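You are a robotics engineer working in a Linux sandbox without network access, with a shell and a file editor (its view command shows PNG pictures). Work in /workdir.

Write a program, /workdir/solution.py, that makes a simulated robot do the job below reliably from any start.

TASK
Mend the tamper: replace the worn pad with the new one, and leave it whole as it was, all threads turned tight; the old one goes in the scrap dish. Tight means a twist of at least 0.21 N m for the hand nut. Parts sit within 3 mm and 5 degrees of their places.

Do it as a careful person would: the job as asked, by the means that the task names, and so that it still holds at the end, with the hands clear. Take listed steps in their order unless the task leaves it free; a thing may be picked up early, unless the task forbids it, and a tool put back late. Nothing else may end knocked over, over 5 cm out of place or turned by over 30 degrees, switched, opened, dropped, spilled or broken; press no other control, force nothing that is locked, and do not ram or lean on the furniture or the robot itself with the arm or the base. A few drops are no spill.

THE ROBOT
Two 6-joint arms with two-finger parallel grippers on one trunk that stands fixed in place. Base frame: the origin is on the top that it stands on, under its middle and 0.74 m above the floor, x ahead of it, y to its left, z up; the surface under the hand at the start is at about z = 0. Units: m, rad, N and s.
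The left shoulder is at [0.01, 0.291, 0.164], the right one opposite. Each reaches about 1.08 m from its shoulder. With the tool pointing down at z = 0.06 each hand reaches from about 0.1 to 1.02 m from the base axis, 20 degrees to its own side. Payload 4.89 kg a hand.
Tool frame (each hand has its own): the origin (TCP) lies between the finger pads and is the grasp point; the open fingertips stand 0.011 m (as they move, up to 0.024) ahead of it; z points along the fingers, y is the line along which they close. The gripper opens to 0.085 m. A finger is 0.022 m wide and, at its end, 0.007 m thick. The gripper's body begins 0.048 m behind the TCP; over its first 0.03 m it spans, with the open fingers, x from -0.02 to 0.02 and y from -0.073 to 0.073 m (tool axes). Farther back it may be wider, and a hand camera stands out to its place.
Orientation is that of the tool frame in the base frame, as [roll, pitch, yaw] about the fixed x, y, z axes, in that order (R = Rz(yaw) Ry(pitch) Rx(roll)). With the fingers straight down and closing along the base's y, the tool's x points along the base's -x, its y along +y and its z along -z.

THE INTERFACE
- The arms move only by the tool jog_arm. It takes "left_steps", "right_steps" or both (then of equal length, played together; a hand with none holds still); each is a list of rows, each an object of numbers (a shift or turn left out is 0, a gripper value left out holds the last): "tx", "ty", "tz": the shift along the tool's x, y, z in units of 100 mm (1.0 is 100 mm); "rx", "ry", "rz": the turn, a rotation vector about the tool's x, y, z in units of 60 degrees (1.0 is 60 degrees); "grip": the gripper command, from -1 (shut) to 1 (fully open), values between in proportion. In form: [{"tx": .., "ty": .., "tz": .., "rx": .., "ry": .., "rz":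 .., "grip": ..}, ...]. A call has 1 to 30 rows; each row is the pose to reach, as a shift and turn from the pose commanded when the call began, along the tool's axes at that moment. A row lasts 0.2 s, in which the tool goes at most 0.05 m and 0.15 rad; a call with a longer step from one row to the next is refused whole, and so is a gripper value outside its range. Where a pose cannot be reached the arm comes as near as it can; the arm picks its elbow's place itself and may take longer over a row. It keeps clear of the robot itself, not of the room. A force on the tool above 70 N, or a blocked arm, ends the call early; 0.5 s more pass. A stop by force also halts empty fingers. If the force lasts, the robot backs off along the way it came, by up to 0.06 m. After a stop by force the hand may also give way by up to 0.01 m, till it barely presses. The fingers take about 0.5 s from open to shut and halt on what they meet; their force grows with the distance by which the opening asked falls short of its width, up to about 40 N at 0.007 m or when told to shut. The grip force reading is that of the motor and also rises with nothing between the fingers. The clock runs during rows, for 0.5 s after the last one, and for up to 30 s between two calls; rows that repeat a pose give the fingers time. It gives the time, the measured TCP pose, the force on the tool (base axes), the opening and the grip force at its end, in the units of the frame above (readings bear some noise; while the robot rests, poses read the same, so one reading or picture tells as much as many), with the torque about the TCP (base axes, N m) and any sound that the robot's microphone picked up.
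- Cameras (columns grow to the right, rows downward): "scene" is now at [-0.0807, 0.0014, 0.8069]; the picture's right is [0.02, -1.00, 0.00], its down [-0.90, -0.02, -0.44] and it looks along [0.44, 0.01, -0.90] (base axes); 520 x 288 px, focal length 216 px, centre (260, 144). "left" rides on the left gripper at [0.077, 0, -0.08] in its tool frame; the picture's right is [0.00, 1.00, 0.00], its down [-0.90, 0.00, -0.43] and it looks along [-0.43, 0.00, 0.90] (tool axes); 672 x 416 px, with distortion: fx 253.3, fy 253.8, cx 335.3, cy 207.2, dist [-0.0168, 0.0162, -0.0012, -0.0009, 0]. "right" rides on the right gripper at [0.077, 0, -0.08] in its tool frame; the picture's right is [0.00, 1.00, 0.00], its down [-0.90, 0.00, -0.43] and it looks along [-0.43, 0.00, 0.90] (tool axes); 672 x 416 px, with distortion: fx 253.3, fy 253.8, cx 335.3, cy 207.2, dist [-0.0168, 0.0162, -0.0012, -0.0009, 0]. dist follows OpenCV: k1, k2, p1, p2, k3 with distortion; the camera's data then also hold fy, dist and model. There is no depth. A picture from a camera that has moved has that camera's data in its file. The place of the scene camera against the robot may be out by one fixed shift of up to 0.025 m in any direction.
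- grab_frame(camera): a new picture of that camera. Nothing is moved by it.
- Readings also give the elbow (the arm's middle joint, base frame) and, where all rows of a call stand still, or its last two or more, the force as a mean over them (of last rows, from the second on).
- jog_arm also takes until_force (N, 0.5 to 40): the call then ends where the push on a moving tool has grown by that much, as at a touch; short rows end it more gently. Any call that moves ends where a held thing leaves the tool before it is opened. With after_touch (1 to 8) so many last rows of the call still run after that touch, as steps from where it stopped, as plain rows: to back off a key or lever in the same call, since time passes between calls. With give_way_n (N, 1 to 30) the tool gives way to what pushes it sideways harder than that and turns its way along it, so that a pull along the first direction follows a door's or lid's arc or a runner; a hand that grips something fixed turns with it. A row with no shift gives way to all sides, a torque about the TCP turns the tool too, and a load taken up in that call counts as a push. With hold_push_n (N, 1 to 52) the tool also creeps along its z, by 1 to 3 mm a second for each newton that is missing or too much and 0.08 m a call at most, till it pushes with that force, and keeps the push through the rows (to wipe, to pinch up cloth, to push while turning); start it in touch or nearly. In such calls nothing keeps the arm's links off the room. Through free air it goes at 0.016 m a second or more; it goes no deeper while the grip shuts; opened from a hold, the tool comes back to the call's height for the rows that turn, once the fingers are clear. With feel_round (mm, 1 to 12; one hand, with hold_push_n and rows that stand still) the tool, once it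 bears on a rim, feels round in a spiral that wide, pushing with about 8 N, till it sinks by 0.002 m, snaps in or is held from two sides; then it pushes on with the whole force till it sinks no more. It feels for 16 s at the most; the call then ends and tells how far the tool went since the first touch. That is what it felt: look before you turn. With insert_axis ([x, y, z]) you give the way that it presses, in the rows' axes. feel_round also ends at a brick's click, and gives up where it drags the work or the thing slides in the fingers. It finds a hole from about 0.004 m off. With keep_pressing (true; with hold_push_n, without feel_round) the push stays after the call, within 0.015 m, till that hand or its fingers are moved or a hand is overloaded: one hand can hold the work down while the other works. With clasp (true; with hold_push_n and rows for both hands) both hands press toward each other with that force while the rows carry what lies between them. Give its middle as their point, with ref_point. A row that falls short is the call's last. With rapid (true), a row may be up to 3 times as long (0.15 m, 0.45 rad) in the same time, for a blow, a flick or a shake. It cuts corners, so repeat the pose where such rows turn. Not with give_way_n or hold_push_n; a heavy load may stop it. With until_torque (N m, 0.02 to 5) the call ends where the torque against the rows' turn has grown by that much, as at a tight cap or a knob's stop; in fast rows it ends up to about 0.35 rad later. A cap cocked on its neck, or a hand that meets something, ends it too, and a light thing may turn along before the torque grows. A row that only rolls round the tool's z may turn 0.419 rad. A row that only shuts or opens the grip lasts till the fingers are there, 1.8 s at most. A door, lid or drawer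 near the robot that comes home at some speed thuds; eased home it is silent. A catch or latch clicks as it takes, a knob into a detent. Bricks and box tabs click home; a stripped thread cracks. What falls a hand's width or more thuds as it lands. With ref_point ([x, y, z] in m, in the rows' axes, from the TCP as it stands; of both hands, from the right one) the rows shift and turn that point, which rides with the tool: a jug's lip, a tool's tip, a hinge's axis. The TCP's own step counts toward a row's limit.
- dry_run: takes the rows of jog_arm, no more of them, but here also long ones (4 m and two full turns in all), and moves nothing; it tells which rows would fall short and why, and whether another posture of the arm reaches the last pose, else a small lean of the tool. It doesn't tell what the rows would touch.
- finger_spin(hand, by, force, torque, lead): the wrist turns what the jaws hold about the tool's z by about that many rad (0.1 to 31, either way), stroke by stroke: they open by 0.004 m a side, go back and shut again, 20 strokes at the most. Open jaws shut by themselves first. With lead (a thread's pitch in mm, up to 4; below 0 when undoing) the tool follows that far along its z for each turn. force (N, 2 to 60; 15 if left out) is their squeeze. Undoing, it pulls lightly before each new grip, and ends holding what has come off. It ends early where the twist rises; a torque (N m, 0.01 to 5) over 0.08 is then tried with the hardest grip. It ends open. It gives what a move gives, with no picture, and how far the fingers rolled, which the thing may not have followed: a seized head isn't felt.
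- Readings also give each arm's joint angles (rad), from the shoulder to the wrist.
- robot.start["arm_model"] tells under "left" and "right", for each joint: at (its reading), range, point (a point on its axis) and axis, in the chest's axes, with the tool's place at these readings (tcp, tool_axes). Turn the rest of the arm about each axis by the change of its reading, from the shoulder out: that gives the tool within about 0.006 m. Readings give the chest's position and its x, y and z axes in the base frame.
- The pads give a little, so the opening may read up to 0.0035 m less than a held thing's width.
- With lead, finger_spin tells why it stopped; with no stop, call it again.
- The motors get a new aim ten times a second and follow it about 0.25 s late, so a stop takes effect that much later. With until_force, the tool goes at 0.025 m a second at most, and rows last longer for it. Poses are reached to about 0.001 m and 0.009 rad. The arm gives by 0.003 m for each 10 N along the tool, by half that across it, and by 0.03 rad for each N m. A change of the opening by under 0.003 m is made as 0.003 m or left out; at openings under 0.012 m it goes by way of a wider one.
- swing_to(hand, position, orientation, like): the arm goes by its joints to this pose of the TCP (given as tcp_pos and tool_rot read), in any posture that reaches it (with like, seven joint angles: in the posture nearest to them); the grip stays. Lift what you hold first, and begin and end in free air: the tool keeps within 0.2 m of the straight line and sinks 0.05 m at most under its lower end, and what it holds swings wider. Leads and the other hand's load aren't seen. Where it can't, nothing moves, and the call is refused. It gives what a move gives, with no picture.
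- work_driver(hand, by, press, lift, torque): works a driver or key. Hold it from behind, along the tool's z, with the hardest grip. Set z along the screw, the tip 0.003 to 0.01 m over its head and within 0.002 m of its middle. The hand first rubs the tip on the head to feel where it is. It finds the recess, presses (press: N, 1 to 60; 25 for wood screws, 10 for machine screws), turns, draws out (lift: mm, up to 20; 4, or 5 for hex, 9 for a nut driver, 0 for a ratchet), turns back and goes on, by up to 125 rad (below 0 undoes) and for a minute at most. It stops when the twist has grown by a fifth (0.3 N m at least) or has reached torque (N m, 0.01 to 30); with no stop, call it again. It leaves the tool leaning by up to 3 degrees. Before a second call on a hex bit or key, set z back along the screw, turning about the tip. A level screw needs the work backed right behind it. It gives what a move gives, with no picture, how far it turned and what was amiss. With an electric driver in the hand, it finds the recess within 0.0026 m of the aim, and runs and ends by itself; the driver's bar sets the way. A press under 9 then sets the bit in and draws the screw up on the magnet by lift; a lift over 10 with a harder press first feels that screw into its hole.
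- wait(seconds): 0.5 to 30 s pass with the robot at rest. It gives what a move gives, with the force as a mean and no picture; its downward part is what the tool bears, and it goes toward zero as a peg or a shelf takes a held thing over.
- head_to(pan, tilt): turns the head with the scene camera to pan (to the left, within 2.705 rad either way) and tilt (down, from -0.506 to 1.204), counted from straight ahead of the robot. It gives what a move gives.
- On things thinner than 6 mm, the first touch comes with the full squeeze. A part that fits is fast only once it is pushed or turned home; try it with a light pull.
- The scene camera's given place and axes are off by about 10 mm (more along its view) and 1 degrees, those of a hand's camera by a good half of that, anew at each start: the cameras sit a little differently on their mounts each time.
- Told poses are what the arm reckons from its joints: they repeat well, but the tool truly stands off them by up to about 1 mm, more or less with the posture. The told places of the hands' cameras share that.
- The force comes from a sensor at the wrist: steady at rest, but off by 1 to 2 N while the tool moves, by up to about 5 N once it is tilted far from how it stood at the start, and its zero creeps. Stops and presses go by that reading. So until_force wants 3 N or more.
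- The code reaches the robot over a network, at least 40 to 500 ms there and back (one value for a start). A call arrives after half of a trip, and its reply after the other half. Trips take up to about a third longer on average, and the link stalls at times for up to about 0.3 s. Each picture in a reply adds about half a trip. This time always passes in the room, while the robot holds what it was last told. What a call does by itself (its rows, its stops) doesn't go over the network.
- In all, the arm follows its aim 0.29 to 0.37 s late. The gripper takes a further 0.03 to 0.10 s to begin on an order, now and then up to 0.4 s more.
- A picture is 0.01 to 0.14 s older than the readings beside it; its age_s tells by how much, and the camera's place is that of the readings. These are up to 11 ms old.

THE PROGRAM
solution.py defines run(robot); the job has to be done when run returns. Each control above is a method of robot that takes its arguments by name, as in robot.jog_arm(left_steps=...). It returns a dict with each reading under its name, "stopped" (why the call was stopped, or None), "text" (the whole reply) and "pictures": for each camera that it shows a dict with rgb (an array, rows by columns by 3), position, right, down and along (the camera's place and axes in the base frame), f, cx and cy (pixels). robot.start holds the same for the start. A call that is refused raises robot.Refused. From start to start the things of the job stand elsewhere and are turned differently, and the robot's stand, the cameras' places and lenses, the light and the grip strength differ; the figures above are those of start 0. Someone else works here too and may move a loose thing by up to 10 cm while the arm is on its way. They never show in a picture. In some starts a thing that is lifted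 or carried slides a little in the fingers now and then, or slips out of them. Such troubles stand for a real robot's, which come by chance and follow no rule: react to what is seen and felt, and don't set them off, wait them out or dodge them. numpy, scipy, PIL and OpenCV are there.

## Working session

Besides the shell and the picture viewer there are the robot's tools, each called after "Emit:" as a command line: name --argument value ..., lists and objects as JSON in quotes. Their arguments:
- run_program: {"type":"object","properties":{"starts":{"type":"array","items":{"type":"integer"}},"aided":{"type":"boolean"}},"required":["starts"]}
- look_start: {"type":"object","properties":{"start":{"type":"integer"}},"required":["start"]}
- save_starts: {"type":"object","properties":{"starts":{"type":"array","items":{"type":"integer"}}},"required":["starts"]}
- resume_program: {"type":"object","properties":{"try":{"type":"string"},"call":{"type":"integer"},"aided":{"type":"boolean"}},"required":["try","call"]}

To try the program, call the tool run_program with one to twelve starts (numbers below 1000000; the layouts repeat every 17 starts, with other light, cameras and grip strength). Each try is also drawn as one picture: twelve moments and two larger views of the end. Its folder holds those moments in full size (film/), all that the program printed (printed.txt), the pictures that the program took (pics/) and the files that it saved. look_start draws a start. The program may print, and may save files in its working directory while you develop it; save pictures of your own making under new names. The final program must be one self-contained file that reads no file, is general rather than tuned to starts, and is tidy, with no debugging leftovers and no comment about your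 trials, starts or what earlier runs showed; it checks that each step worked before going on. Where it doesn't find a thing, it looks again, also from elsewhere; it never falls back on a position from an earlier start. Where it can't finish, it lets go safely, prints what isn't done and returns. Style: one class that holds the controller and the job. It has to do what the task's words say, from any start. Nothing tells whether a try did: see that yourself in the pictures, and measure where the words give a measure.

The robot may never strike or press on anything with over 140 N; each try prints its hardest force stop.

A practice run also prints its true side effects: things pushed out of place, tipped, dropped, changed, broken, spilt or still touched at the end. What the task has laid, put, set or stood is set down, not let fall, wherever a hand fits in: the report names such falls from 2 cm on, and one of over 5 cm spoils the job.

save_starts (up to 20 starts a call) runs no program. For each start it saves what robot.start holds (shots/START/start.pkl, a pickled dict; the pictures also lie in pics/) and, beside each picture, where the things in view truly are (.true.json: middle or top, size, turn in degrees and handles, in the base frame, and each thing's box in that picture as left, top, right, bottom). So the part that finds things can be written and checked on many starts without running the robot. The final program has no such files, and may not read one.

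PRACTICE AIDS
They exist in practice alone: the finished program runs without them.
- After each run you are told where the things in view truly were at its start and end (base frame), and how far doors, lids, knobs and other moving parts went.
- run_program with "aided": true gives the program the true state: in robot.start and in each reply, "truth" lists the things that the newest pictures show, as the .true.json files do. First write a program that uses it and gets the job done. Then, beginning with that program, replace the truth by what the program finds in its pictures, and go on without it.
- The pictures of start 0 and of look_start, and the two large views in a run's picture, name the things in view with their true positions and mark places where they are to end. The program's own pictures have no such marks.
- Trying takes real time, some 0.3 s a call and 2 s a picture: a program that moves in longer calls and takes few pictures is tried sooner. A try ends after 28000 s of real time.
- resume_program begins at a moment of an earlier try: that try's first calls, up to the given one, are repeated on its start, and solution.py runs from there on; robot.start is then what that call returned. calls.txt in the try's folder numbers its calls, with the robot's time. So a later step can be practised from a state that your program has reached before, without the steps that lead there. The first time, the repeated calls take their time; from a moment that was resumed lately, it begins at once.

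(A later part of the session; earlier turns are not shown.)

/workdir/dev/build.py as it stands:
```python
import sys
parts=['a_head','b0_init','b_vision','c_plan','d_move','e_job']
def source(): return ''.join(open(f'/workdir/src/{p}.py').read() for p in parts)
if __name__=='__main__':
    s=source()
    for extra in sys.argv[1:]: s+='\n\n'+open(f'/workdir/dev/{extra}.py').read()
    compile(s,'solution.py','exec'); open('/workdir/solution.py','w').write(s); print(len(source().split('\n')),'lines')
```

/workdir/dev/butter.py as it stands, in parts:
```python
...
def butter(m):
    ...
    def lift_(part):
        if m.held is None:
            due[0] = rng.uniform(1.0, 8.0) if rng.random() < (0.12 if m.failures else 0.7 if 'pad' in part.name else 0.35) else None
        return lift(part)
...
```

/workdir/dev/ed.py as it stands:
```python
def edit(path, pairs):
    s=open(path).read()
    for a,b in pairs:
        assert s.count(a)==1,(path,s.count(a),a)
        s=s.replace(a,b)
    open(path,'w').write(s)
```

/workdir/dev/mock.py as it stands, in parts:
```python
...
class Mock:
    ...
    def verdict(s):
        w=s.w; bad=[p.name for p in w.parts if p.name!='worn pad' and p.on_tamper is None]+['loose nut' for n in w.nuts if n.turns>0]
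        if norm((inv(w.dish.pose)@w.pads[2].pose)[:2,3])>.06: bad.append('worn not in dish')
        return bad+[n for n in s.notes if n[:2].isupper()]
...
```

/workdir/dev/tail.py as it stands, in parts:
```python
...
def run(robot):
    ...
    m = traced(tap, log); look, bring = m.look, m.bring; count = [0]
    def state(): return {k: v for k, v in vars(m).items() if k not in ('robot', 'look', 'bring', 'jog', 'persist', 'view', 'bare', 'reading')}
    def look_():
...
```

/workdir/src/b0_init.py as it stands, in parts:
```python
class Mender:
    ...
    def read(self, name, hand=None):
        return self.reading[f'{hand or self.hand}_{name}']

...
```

Emit:
run_program --starts '[83,84,85,86,87,88,89,90,91,92,93,94]' --aided true

```text
start 83: the program ran to its end; ended at 11 s after 5 calls; force stops 0; side effects: none; picture: runs/019_start83/film.png
truly, at the start (base frame, m): setting plate middle [0.263, 0.018, 0.059], turned -130.0 degrees; pad middle [0.317, 0.082, 0.046], turned -130.0 degrees; pad middle [0.281, 0.039, 0.046], turned -130.0 degrees; pad middle [0.271, 0.246, 0.031], turned -53.0 degrees; guide bar middle [0.263, 0.018, 0.058], turned -130.0 degrees; top bar middle [0.263, 0.018, 0.095], turned -130.0 degrees; hand nut middle [0.35, 0.12, 0.11], turned -130.0 degrees; hand nut middle [0.175, -0.085, 0.11], turned -130.0 degrees; worn pad middle [0.244, -0.004, 0.046], turned -130.0 degrees; scrap dish top [0.238, -0.269, 0.004], turned -79.0 degrees; tamper leaflet middle [0.576, 0.036, 0.133], turned -106.0 degrees
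truly, at the end (base frame, m): setting plate middle [0.263, 0.018, 0.059], turned -130.0 degrees; pad middle [0.317, 0.082, 0.046], turned -130.0 degrees; pad middle [0.281, 0.039, 0.046], turned -130.0 degrees; pad middle [0.271, 0.246, 0.031], turned -53.0 degrees; pad middle [0.208, -0.046, 0.046], turned -130.0 degrees; guide bar middle [0.263, 0.018, 0.058], turned -130.0 degrees; top bar middle [0.263, 0.018, 0.095], turned -130.0 degrees; hand nut middle [0.35, 0.12, 0.11], turned -130.0 degrees; hand nut middle [0.175, -0.085, 0.11], turned -130.0 degrees; worn pad middle [0.244, -0.004, 0.046], turned -130.0 degrees; scrap dish top [0.238, -0.269, 0.004], turned -79.0 degrees; tamper leaflet middle [0.576, 0.036, 0.133], turned -106.0 degrees
CRASH ^^^^^^^^^^^^^^^^^^^^^^^^^^^^^^^^^^^^^^^^^^^^^^^^^^^^^^^^^^^^^^^^^^^^^^^^^^^^^^^^^^^^^^^^^^^^^^^^^^^^^^^^^^^^^^^^^^^^^^^^^^^^^^^^^^^^^^^^
AttributeError: Can't get local object 'butter.<locals>.lift_'

t=11 1 setbacks

start 84: the program ran to its end; ended at 12 s after 5 calls; force stops 0; side effects: none; picture: runs/019_start84/film.png
truly, at the start (base frame, m): setting plate middle [0.218, 0.095, 0.059], turned -85.0 degrees; pad middle [0.211, 0.178, 0.046], turned -85.0 degrees; pad middle [0.216, 0.123, 0.046], turned -85.0 degrees; pad middle [0.358, 0.065, 0.031], turned 3.0 degrees; pad middle [0.226, 0.011, 0.046], turned -85.0 degrees; guide bar middle [0.218, 0.095, 0.058], turned -85.0 degrees; top bar middle [0.218, 0.095, 0.095], turned -85.0 degrees; hand nut middle [0.206, 0.229, 0.11], turned -85.0 degrees; hand nut middle [0.23, -0.04, 0.11], turned -85.0 degrees; worn pad middle [0.221, 0.067, 0.046], turned -85.0 degrees; scrap dish top [0.185, -0.243, 0.004], turned -75.0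 degrees; tamper leaflet middle [0.595, -0.036, 0.133], turned -91.0 degrees; guide bushes carton middle [0.645, 0.57, 0.03], turned -86.0 degrees
truly, at the end (base frame, m): setting plate middle [0.218, 0.095, 0.059], turned -85.0 degrees; pad middle [0.211, 0.178, 0.046], turned -85.0 degrees; pad middle [0.216, 0.123, 0.046], turned -85.0 degrees; pad middle [0.358, 0.065, 0.031], turned 3.0 degrees; pad middle [0.226, 0.011, 0.046], turned -85.0 degrees; guide bar middle [0.218, 0.095, 0.058], turned -85.0 degrees; top bar middle [0.218, 0.095, 0.095], turned -85.0 degrees; spacer middle [0.206, 0.229, 0.076], turned -85.0 degrees; spacer middle [0.23, -0.04, 0.076], turned -85.0 degrees; hand nut middle [0.206, 0.229, 0.11], turned -85.0 degrees; hand nut middle [0.23, -0.04, 0.11], turned -85.0 degrees; worn pad middle [0.221, 0.067, 0.046], turned -85.0 degrees; scrap dish top [0.185, -0.243, 0.004], turned -75.0 degrees; tamper leaflet middle [0.595, -0.036, 0.133], turned -91.0 degrees
CRASH ^^^^^^^^^^^^^^^^^^^^^^^^^^^^^^^^^^^^^^^^^^^^^^^^^^^^^^^^^^^^^^^^^^^^^^^^^^^^^^^^^^^^^^^^^^^^^^^^^^^^^^^^^^^^^^^^^^^^^^^^^^^^^^^^^^^^^^^^
AttributeError: Can't get local object 'butter.<locals>.lift_'

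t=11 1 setbacks

start 85: the program ran to its end; ended at 12 s after 5 calls; force stops 0; side effects: none; picture: runs/019_start85/film.png
truly, at the start (base frame, m): setting plate middle [0.267, 0.028, 0.059], turned -120.0 degrees; pad middle [0.309, 0.101, 0.046], turned -120.0 degrees; pad middle [0.281, 0.052, 0.046], turned -120.0 degrees; pad middle [0.138, 0.306, 0.031], turned 80.0 degrees; pad middle [0.226, -0.045, 0.046], turned -120.0 degrees; guide bar middle [0.267, 0.028, 0.058], turned -120.0 degrees; top bar middle [0.267, 0.028, 0.095], turned -120.0 degrees; spacer middle [0.334, 0.145, 0.076], turned -120.0 degrees; hand nut middle [0.334, 0.145, 0.11], turned -120.0 degrees; hand nut middle [0.2, -0.09, 0.11], turned -120.0 degrees; worn pad middle [0.254, 0.003, 0.046], turned -120.0 degrees; scrap dish top [0.259, -0.265, 0.004], turned -112.0 degrees; tamper leaflet middle [0.562, 0.147, 0.133], turned -104.0 degrees; scrap dish middle [0.259, -0.265, 0.013], turned -112.0 degrees
truly, at the end (base frame, m): setting plate middle [0.267, 0.028, 0.059], turned -120.0 degrees; pad middle [0.309, 0.101, 0.046], turned -120.0 degrees; pad middle [0.281, 0.052, 0.046], turned -120.0 degrees; pad middle [0.138, 0.306, 0.031], turned 80.0 degrees; pad middle [0.226, -0.045, 0.046], turned -120.0 degrees; guide bar middle [0.267, 0.028, 0.058], turned -120.0 degrees; top bar middle [0.267, 0.028, 0.095], turned -120.0 degrees; hand nut middle [0.334, 0.145, 0.11], turned -120.0 degrees; hand nut middle [0.2, -0.09, 0.11], turned -120.0 degrees; worn pad middle [0.254, 0.003, 0.046], turned -120.0 degrees; scrap dish top [0.259, -0.265, 0.004], turned -112.0 degrees; tamper leaflet middle [0.562, 0.147, 0.133], turned -104.0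 degrees
CRASH ^^^^^^^^^^^^^^^^^^^^^^^^^^^^^^^^^^^^^^^^^^^^^^^^^^^^^^^^^^^^^^^^^^^^^^^^^^^^^^^^^^^^^^^^^^^^^^^^^^^^^^^^^^^^^^^^^^^^^^^^^^^^^^^^^^^^^^^^
AttributeError: Can't get local object 'butter.<locals>.lift_'

t=11 1 setbacks

start 86: the program ran to its end; ended at 10 s after 5 calls; force stops 0; side effects: none; picture: runs/019_start86/film.png
truly, at the start (base frame, m): setting plate middle [0.267, 0.038, 0.059], turned -67.0 degrees; pad middle [0.233, 0.115, 0.046], turned -67.0 degrees; pad middle [0.255, 0.063, 0.046], turned -67.0 degrees; pad middle [0.31, 0.251, 0.031], turned 33.0 degrees; pad middle [0.3, -0.04, 0.046], turned -67.0 degrees; guide bar middle [0.267, 0.038, 0.058], turned -67.0 degrees; top bar middle [0.267, 0.038, 0.095], turned -67.0 degrees; spacer middle [0.32, -0.086, 0.076], turned -67.0 degrees; hand nut middle [0.213, 0.161, 0.11], turned -67.0 degrees; hand nut middle [0.32, -0.086, 0.11], turned -67.0 degrees; worn pad middle [0.278, 0.012, 0.046], turned -67.0 degrees; scrap dish top [0.357, -0.246, 0.004], turned -89.0 degrees; tamper leaflet middle [0.541, 0.189, 0.133], turned -92.0 degrees; scrap dish middle [0.357, -0.246, 0.013], turned -89.0 degrees
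truly, at the end (base frame, m): setting plate middle [0.267, 0.038, 0.059], turned -67.0 degrees; pad middle [0.233, 0.115, 0.046], turned -67.0 degrees; pad middle [0.255, 0.063, 0.046], turned -67.0 degrees; pad middle [0.31, 0.251, 0.031], turned 33.0 degrees; pad middle [0.3, -0.04, 0.046], turned -67.0 degrees; guide bar middle [0.267, 0.038, 0.058], turned -67.0 degrees; top bar middle [0.267, 0.038, 0.095], turned -67.0 degrees; spacer middle [0.213, 0.161, 0.076], turned -67.0 degrees; spacer middle [0.32, -0.086, 0.076], turned -67.0 degrees; hand nut middle [0.213, 0.161, 0.11], turned -67.0 degrees; hand nut middle [0.32, -0.086, 0.11], turned -67.0 degrees; worn pad middle [0.278, 0.012, 0.046], turned -67.0 degrees; scrap dish top [0.357, -0.246, 0.004], turned -89.0 degrees; tamper leaflet middle [0.541, 0.189, 0.133], turned -92.0 degrees
CRASH ^^^^^^^^^^^^^^^^^^^^^^^^^^^^^^^^^^^^^^^^^^^^^^^^^^^^^^^^^^^^^^^^^^^^^^^^^^^^^^^^^^^^^^^^^^^^^^^^^^^^^^^^^^^^^^^^^^^^^^^^^^^^^^^^^^^^^^^^
AttributeError: Can't get local object 'butter.<locals>.lift_'

t=10 1 setbacks

start 87: the program ran to its end; ended at 11 s after 5 calls; force stops 0; side effects: none; picture: runs/019_start87/film.png
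truly, at the start (base frame, m): setting plate middle [0.278, 0.047, 0.059], turned -106.0 degrees; pad middle [0.301, 0.127, 0.046], turned -106.0 degrees; pad middle [0.285, 0.074, 0.046], turned -106.0 degrees; pad middle [0.27, 0.348, 0.031], turned 84.0 degrees; pad middle [0.255, -0.034, 0.046], turned -106.0 degrees; guide bar middle [0.278, 0.047, 0.058], turned -106.0 degrees; top bar middle [0.278, 0.047, 0.095], turned -106.0 degrees; hand nut middle [0.314, 0.177, 0.11], turned -106.0 degrees; hand nut middle [0.241, -0.083, 0.11], turned -106.0 degrees; worn pad middle [0.27, 0.02, 0.046], turned -106.0 degrees; scrap dish top [0.281, -0.226, 0.004], turned -101.0 degrees; tamper leaflet middle [0.528, 0.144, 0.133], turned -93.0 degrees; scrap dish middle [0.281, -0.226, 0.013], turned -101.0 degrees
truly, at the end (base frame, m): setting plate middle [0.278, 0.047, 0.059], turned -106.0 degrees; pad middle [0.301, 0.127, 0.046], turned -106.0 degrees; pad middle [0.285, 0.074, 0.046], turned -106.0 degrees; pad middle [0.27, 0.348, 0.031], turned 84.0 degrees; pad middle [0.255, -0.034, 0.046], turned -106.0 degrees; guide bar middle [0.278, 0.047, 0.058], turned -106.0 degrees; top bar middle [0.278, 0.047, 0.095], turned -106.0 degrees; hand nut middle [0.314, 0.177, 0.11], turned -106.0 degrees; hand nut middle [0.241, -0.083, 0.11], turned -106.0 degrees; worn pad middle [0.27, 0.02, 0.046], turned -106.0 degrees; scrap dish top [0.281, -0.226, 0.004], turned -101.0 degrees; tamper leaflet middle [0.528, 0.144, 0.133], turned -93.0 degrees
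CRASH ^^^^^^^^^^^^^^^^^^^^^^^^^^^^^^^^^^^^^^^^^^^^^^^^^^^^^^^^^^^^^^^^^^^^^^^^^^^^^^^^^^^^^^^^^^^^^^^^^^^^^^^^^^^^^^^^^^^^^^^^^^^^^^^^^^^^^^^^
AttributeError: Can't get local object 'butter.<locals>.lift_'

t=10 1 setbacks

start 88: the program ran to its end; ended at 10 s after 5 calls; force stops 0; side effects: none; picture: runs/019_start88/film.png
truly, at the start (base frame, m): setting plate middle [0.406, 0.088, 0.059], turned -91.0 degrees; pad middle [0.408, 0.172, 0.046], turned -91.0 degrees; pad middle [0.407, 0.116, 0.046], turned -91.0 degrees; pad middle [0.27, 0.17, 0.031], turned -134.0 degrees; pad middle [0.404, 0.004, 0.046], turned -91.0 degrees; guide bar middle [0.406, 0.088, 0.058], turned -91.0 degrees; top bar middle [0.406, 0.088, 0.095], turned -91.0 degrees; hand nut middle [0.409, 0.223, 0.11], turned -91.0 degrees; hand nut middle [0.403, -0.047, 0.11], turned -91.0 degrees; worn pad middle [0.406, 0.06, 0.046], turned -91.0 degrees; scrap dish top [0.265, -0.095, 0.004], turned -107.0 degrees; tamper leaflet middle [0.66, 0.188, 0.133], turned -92.0 degrees; scrap dish middle [0.265, -0.095, 0.013], turned -107.0 degrees
truly, at the end (base frame, m): setting plate middle [0.406, 0.088, 0.059], turned -91.0 degrees; pad middle [0.408, 0.172, 0.046], turned -91.0 degrees; pad middle [0.407, 0.116, 0.046], turned -91.0 degrees; pad middle [0.27, 0.17, 0.031], turned -134.0 degrees; pad middle [0.404, 0.004, 0.046], turned -91.0 degrees; guide bar middle [0.406, 0.088, 0.058], turned -91.0 degrees; top bar middle [0.406, 0.088, 0.095], turned -91.0 degrees; hand nut middle [0.409, 0.223, 0.11], turned -91.0 degrees; hand nut middle [0.403, -0.047, 0.11], turned -91.0 degrees; worn pad middle [0.406, 0.06, 0.046], turned -91.0 degrees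; scrap dish top [0.265, -0.095, 0.004], turned -107.0 degrees; tamper leaflet middle [0.66, 0.188, 0.133], turned -92.0 degrees
CRASH ^^^^^^^^^^^^^^^^^^^^^^^^^^^^^^^^^^^^^^^^^^^^^^^^^^^^^^^^^^^^^^^^^^^^^^^^^^^^^^^^^^^^^^^^^^^^^^^^^^^^^^^^^^^^^^^^^^^^^^^^^^^^^^^^^^^^^^^^
AttributeError: Can't get local object 'butter.<locals>.lift_'

t=10 1 setbacks

start 89: the program ran to its end; ended at 10 s after 5 calls; force stops 0; side effects: none; picture: runs/019_start89/film.png
truly, at the start (base frame, m): setting plate middle [0.228, 0.056, 0.059], turned -116.0 degrees; pad middle [0.265, 0.132, 0.046], turned -116.0 degrees; pad middle [0.24, 0.081, 0.046], turned -116.0 degrees; pad middle [0.35, 0.288, 0.031], turned 98.0 degrees; pad middle [0.191, -0.019, 0.046], turned -116.0 degrees; guide bar middle [0.228, 0.056, 0.058], turned -116.0 degrees; top bar middle [0.228, 0.056, 0.095], turned -116.0 degrees; hand nut middle [0.288, 0.177, 0.11], turned -116.0 degrees; hand nut middle [0.168, -0.065, 0.11], turned -116.0 degrees; worn pad middle [0.215, 0.031, 0.046], turned -116.0 degrees; scrap dish top [0.309, -0.259, 0.004], turned -108.0 degrees; tamper leaflet middle [0.523, 0.009, 0.133], turned -98.0 degrees; scrap dish middle [0.309, -0.259, 0.013], turned -108.0 degrees
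truly, at the end (base frame, m): setting plate middle [0.228, 0.056, 0.059], turned -116.0 degrees; pad middle [0.265, 0.132, 0.046], turned -116.0 degrees; pad middle [0.24, 0.081, 0.046], turned -116.0 degrees; pad middle [0.35, 0.288, 0.031], turned 98.0 degrees; pad middle [0.191, -0.019, 0.046], turned -116.0 degrees; guide bar middle [0.228, 0.056, 0.058], turned -116.0 degrees; top bar middle [0.228, 0.056, 0.095], turned -116.0 degrees; hand nut middle [0.288, 0.177, 0.11], turned -116.0 degrees; hand nut middle [0.168, -0.065, 0.11], turned -116.0 degrees; worn pad middle [0.215, 0.031, 0.046], turned -116.0 degrees; scrap dish top [0.309, -0.259, 0.004], turned -108.0 degrees; tamper leaflet middle [0.523, 0.009, 0.133], turned -98.0 degrees
CRASH ^^^^^^^^^^^^^^^^^^^^^^^^^^^^^^^^^^^^^^^^^^^^^^^^^^^^^^^^^^^^^^^^^^^^^^^^^^^^^^^^^^^^^^^^^^^^^^^^^^^^^^^^^^^^^^^^^^^^^^^^^^^^^^^^^^^^^^^^
AttributeError: Can't get local object 'butter.<locals>.lift_'

t=10 1 setbacks

start 90: the program ran to its end; ended at 11 s after 5 calls; force stops 0; side effects: none; picture: runs/019_start90/film.png
truly, at the start (base frame, m): setting plate middle [0.334, 0.064, 0.059], turned -102.0 degrees; pad middle [0.352, 0.147, 0.046], turned -102.0 degrees; pad middle [0.34, 0.092, 0.046], turned -102.0 degrees; pad middle [0.339, 0.287, 0.031], turned -51.0 degrees; pad middle [0.317, -0.018, 0.046], turned -102.0 degrees; guide bar middle [0.334, 0.064, 0.058], turned -102.0 degrees; top bar middle [0.334, 0.064, 0.095], turned -102.0 degrees; spacer middle [0.362, 0.196, 0.076], turned -102.0 degrees; hand nut middle [0.362, 0.196, 0.11], turned -102.0 degrees; hand nut middle [0.307, -0.068, 0.11], turned -102.0 degrees; worn pad middle [0.329, 0.037, 0.046],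 turned -102.0 degrees; scrap dish top [0.33, -0.231, 0.004], turned -57.0 degrees; tamper leaflet middle [0.6, -0.014, 0.133], turned -78.0 degrees; scrap dish middle [0.33, -0.231, 0.013], turned -57.0 degrees
truly, at the end (base frame, m): setting plate middle [0.334, 0.064, 0.059], turned -102.0 degrees; pad middle [0.352, 0.147, 0.046], turned -102.0 degrees; pad middle [0.34, 0.092, 0.046], turned -102.0 degrees; pad middle [0.339, 0.287, 0.031], turned -51.0 degrees; pad middle [0.317, -0.018, 0.046], turned -102.0 degrees; guide bar middle [0.334, 0.064, 0.058], turned -102.0 degrees; top bar middle [0.334, 0.064, 0.095], turned -102.0 degrees; hand nut middle [0.362, 0.196, 0.11], turned -102.0 degrees; hand nut middle [0.307, -0.068, 0.11], turned -102.0 degrees; worn pad middle [0.329, 0.037, 0.046], turned -102.0 degrees; scrap dish top [0.33, -0.231, 0.004], turned -57.0 degrees; tamper leaflet middle [0.6, -0.014, 0.133], turned -78.0 degrees
CRASH ^^^^^^^^^^^^^^^^^^^^^^^^^^^^^^^^^^^^^^^^^^^^^^^^^^^^^^^^^^^^^^^^^^^^^^^^^^^^^^^^^^^^^^^^^^^^^^^^^^^^^^^^^^^^^^^^^^^^^^^^^^^^^^^^^^^^^^^^
AttributeError: Can't get local object 'butter.<locals>.lift_'

t=10 1 setbacks

start 91: the program ran to its end; ended at 11 s after 5 calls; force stops 0; side effects: none; picture: runs/019_start91/film.png
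truly, at the start (base frame, m): setting plate middle [0.278, 0.18, 0.059], turned -55.0 degrees; pad middle [0.23, 0.249, 0.046], turned -55.0 degrees; pad middle [0.262, 0.203, 0.046], turned -55.0 degrees; pad middle [0.2, 0.447, 0.031], turned 5.0 degrees; pad middle [0.326, 0.111, 0.046], turned -55.0 degrees; guide bar middle [0.278, 0.18, 0.058], turned -55.0 degrees; top bar middle [0.278, 0.18, 0.095], turned -55.0 degrees; hand nut middle [0.201, 0.291, 0.11], turned -55.0 degrees; hand nut middle [0.355, 0.069, 0.11], turned -55.0 degrees; worn pad middle [0.294, 0.157, 0.046], turned -55.0 degrees; scrap dish top [0.121, -0.188, 0.004], turned -105.0 degrees; tamper leaflet middle [0.585, 0.047, 0.133], turned -94.0 degrees
truly, at the end (base frame, m): setting plate middle [0.278, 0.18, 0.059], turned -55.0 degrees; pad middle [0.23, 0.249, 0.046], turned -55.0 degrees; pad middle [0.262, 0.203, 0.046], turned -55.0 degrees; pad middle [0.2, 0.447, 0.031], turned 5.0 degrees; pad middle [0.326, 0.111, 0.046], turned -55.0 degrees; guide bar middle [0.278, 0.18, 0.058], turned -55.0 degrees; top bar middle [0.278, 0.18, 0.095], turned -55.0 degrees; hand nut middle [0.201, 0.291, 0.11], turned -55.0 degrees; hand nut middle [0.355, 0.069, 0.11], turned -55.0 degrees; worn pad middle [0.294, 0.157, 0.046], turned -55.0 degrees; scrap dish top [0.121, -0.188, 0.004], turned -105.0 degrees; tamper leaflet middle [0.585, 0.047, 0.133], turned -94.0 degrees
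CRASH ^^^^^^^^^^^^^^^^^^^^^^^^^^^^^^^^^^^^^^^^^^^^^^^^^^^^^^^^^^^^^^^^^^^^^^^^^^^^^^^^^^^^^^^^^^^^^^^^^^^^^^^^^^^^^^^^^^^^^^^^^^^^^^^^^^^^^^^^
AttributeError: Can't get local object 'butter.<locals>.lift_'

t=10 1 setbacks

start 92: the program ran to its end; ended at 11 s after 5 calls; force stops 0; side effects: none; picture: runs/019_start92/film.png
truly, at the start (base frame, m): setting plate middle [0.278, 0.042, 0.059], turned -126.0 degrees; pad middle [0.222, 0.291, 0.031], turned -103.0 degrees; guide bar middle [0.278, 0.042, 0.058], turned -126.0 degrees; top bar middle [0.278, 0.042, 0.095], turned -126.0 degrees; hand nut middle [0.358, 0.151, 0.11], turned -126.0 degrees; hand nut middle [0.198, -0.067, 0.11], turned -126.0 degrees; scrap dish top [0.243, -0.215, 0.004], turned -77.0 degrees; tamper leaflet middle [0.579, -0.03, 0.133], turned -73.0 degrees
truly, at the end (base frame, m): setting plate middle [0.278, 0.042, 0.059], turned -126.0 degrees; pad middle [0.328, 0.11, 0.046], turned -126.0 degrees; pad middle [0.295, 0.064, 0.046], turned -126.0 degrees; pad middle [0.222, 0.291, 0.031], turned -103.0 degrees; pad middle [0.228, -0.026, 0.046], turned -126.0 degrees; guide bar middle [0.278, 0.042, 0.058], turned -126.0 degrees; top bar middle [0.278, 0.042, 0.095], turned -126.0 degrees; hand nut middle [0.358, 0.151, 0.11], turned -126.0 degrees; hand nut middle [0.198, -0.067, 0.11], turned -126.0 degrees; worn pad middle [0.262, 0.019, 0.046], turned -126.0 degrees; scrap dish top [0.243, -0.215, 0.004], turned -77.0 degrees; tamper leaflet middle [0.579, -0.03, 0.133], turned -73.0 degrees
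CRASH ^^^^^^^^^^^^^^^^^^^^^^^^^^^^^^^^^^^^^^^^^^^^^^^^^^^^^^^^^^^^^^^^^^^^^^^^^^^^^^^^^^^^^^^^^^^^^^^^^^^^^^^^^^^^^^^^^^^^^^^^^^^^^^^^^^^^^^^^
AttributeError: Can't get local object 'butter.<locals>.lift_'

t=11 1 setbacks

start 93: the program ran to its end; ended at 10 s after 5 calls; force stops 0; side effects: none; picture: runs/019_start93/film.png
truly, at the start (base frame, m): setting plate middle [0.262, 0.09, 0.059], turned -163.0 degrees; pad middle [0.342, 0.115, 0.046], turned -163.0 degrees; pad middle [0.289, 0.098, 0.046], turned -163.0 degrees; guide bar middle [0.262, 0.09, 0.058], turned -163.0 degrees; top bar middle [0.262, 0.09, 0.095], turned -163.0 degrees; spacer middle [0.391, 0.13, 0.076], turned -163.0 degrees; hand nut middle [0.391, 0.13, 0.11], turned -163.0 degrees; hand nut middle [0.133, 0.051, 0.11], turned -163.0 degrees; scrap dish top [0.223, -0.179, 0.004], turned -114.0 degrees; tamper leaflet middle [0.603, 0.14, 0.133], turned -81.0 degrees; guide bushes carton middle [0.695, 0.57, 0.03], turned -86.0 degrees
truly, at the end (base frame, m): setting plate middle [0.262, 0.09, 0.059], turned -163.0 degrees; pad middle [0.342, 0.115, 0.046], turned -163.0 degrees; pad middle [0.289, 0.098, 0.046], turned -163.0 degrees; pad middle [0.195, 0.409, 0.031], turned -46.0 degrees; pad middle [0.182, 0.066, 0.046], turned -163.0 degrees; guide bar middle [0.262, 0.09, 0.058], turned -163.0 degrees; top bar middle [0.262, 0.09, 0.095], turned -163.0 degrees; hand nut middle [0.391, 0.13, 0.11], turned -163.0 degrees; hand nut middle [0.133, 0.051, 0.11], turned -163.0 degrees; worn pad middle [0.235, 0.082, 0.046], turned -163.0 degrees; scrap dish top [0.223, -0.179, 0.004], turned -114.0 degrees; tamper leaflet middle [0.603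, 0.14, 0.133], turned -81.0 degrees
CRASH ^^^^^^^^^^^^^^^^^^^^^^^^^^^^^^^^^^^^^^^^^^^^^^^^^^^^^^^^^^^^^^^^^^^^^^^^^^^^^^^^^^^^^^^^^^^^^^^^^^^^^^^^^^^^^^^^^^^^^^^^^^^^^^^^^^^^^^^^
AttributeError: Can't get local object 'butter.<locals>.lift_'

t=10 1 setbacks

start 94: the program ran to its end; ended at 11 s after 5 calls; force stops 0; side effects: none; picture: runs/019_start94/film.png
truly, at the start (base frame, m): setting plate middle [0.249, -0.04, 0.059], turned -26.0 degrees; pad middle [0.305, 0.108, 0.031], turned 91.0 degrees; guide bar middle [0.249, -0.04, 0.058], turned -26.0 degrees; top bar middle [0.249, -0.04, 0.095], turned -26.0 degrees; spacer middle [0.371, -0.098, 0.076], turned -26.0 degrees; hand nut middle [0.128, 0.019, 0.11], turned -26.0 degrees; hand nut middle [0.371, -0.098, 0.11], turned -26.0 degrees; scrap dish top [0.251, -0.349, 0.004], turned -94.0 degrees; tamper leaflet middle [0.601, -0.151, 0.133], turned -109.0 degrees; scrap dish middle [0.251, -0.349, 0.013], turned -94.0 degrees
truly, at the end (base frame, m): setting plate middle [0.249, -0.04, 0.059], turned -26.0 degrees; pad middle [0.174, -0.003, 0.046], turned -26.0 degrees; pad middle [0.224, -0.028, 0.046], turned -26.0 degrees; pad middle [0.305, 0.108, 0.031], turned 91.0 degrees; pad middle [0.325, -0.076, 0.046], turned -26.0 degrees; guide bar middle [0.249, -0.04, 0.058], turned -26.0 degrees; top bar middle [0.249, -0.04, 0.095], turned -26.0 degrees; spacer middle [0.128, 0.019, 0.076], turned -26.0 degrees; spacer middle [0.371, -0.098, 0.076], turned -26.0 degrees; hand nut middle [0.128, 0.019, 0.11], turned -26.0 degrees; hand nut middle [0.371, -0.098, 0.11], turned -26.0 degrees; worn pad middle [0.275, -0.052, 0.046], turned -26.0 degrees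; scrap dish top [0.251, -0.349, 0.004], turned -94.0 degrees
CRASH ^^^^^^^^^^^^^^^^^^^^^^^^^^^^^^^^^^^^^^^^^^^^^^^^^^^^^^^^^^^^^^^^^^^^^^^^^^^^^^^^^^^^^^^^^^^^^^^^^^^^^^^^^^^^^^^^^^^^^^^^^^^^^^^^^^^^^^^^
AttributeError: Can't get local object 'butter.<locals>.lift_'

t=11 1 setbacks
```

```bash
cd /workdir; python3 - <<'EOF'
exec(open('dev/ed.py').read())
edit('dev/tail.py',[("if k not in ('robot', 'look', 'bring', 'jog', 'persist', 'view', 'bare', 'reading')}","if k not in ('robot', 'view', 'bare', 'reading') and not callable(v)}")])
EOF
cat > dev/hm.py <<'EOF'
"""the practice harness on the mock: hm.py LAYOUT extras..."""
import sys; argv=sys.argv; __name__='x'
exec(open('/workdir/dev/mock.py').read())
for e in argv[2:]: exec(open('/workdir/dev/%s.py'%e).read())
os.makedirs('/tmp/hm',exist_ok=True); os.chdir('/tmp/hm'); m=Mock(int(argv[1]),0,''); run(m); print(m.verdict() or 'OK')
EOF
timeout 500 python3 dev/hm.py 3 trace butter tail 2>&1 | tail -20; grep -c . /tmp/hm/log.txt; grep "DROP\|!!" /tmp/hm/log.txt | cut -c1-150; python3 dev/build.py trace butter tail
```

```text
   [mock 355] FALL hand nut 0.048
   [mock 403] FALL top bar 0.048
   [mock 463] FALL spacer 0.056
   [mock 493] FALL spacer 0.06
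   [mock 605] FALL worn pad 0.074
   [mock 802] FALL top bar 0.048
The tamper is mended.
t=1131 7 setbacks
['FALL hand nut 0.048', 'FALL top bar 0.048', 'FALL spacer 0.056', 'FALL spacer 0.06', 'FALL worn pad 0.074', 'FALL top bar 0.048']
961
 352.7    DROP hand nut row 6 of 29
 356.7    !! rise(-0.055, 0.002, until_force=5) RuntimeError('the hand nut slipped out of the fingers')
 401.4     DROP top bar row 0 of 10
 404.5     !! approach(<generator object Mender) RuntimeError('the top bar slipped out of the fingers')
 461.9    DROP spacer row 2 of 29
 465.1    !! rise(-0.055, 0.002, until_force=5) RuntimeError('the spacer slipped out of the fingers')
 492.4    DROP spacer row 0 of 29
 495.2    !! rise(-0.055, 0.002, until_force=5) RuntimeError('the spacer slipped out of the fingers')
 602.2    DROP worn pad row 8 of 14
 606.6    !! rise(0.1207, 0.01, until_force=15) RuntimeError('the worn pad slipped out of the fingers')
 801.4     DROP top bar row 0 of 29
 804.2     !! rise(-0.055, 0.002, until_force=5) RuntimeError('the top bar slipped out of the fingers')
 830.4  !! bring(top bar, tamper) RuntimeError('the top bar has to be stood on the table first')
1328 lines
```

```bash
cd /workdir; sed -i 's/rng.uniform(1.0, 8.0)/rng.uniform(1.0, 6.5)/' dev/butter.py; python3 dev/build.py trace butter tail
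```

```text
1328 lines
```

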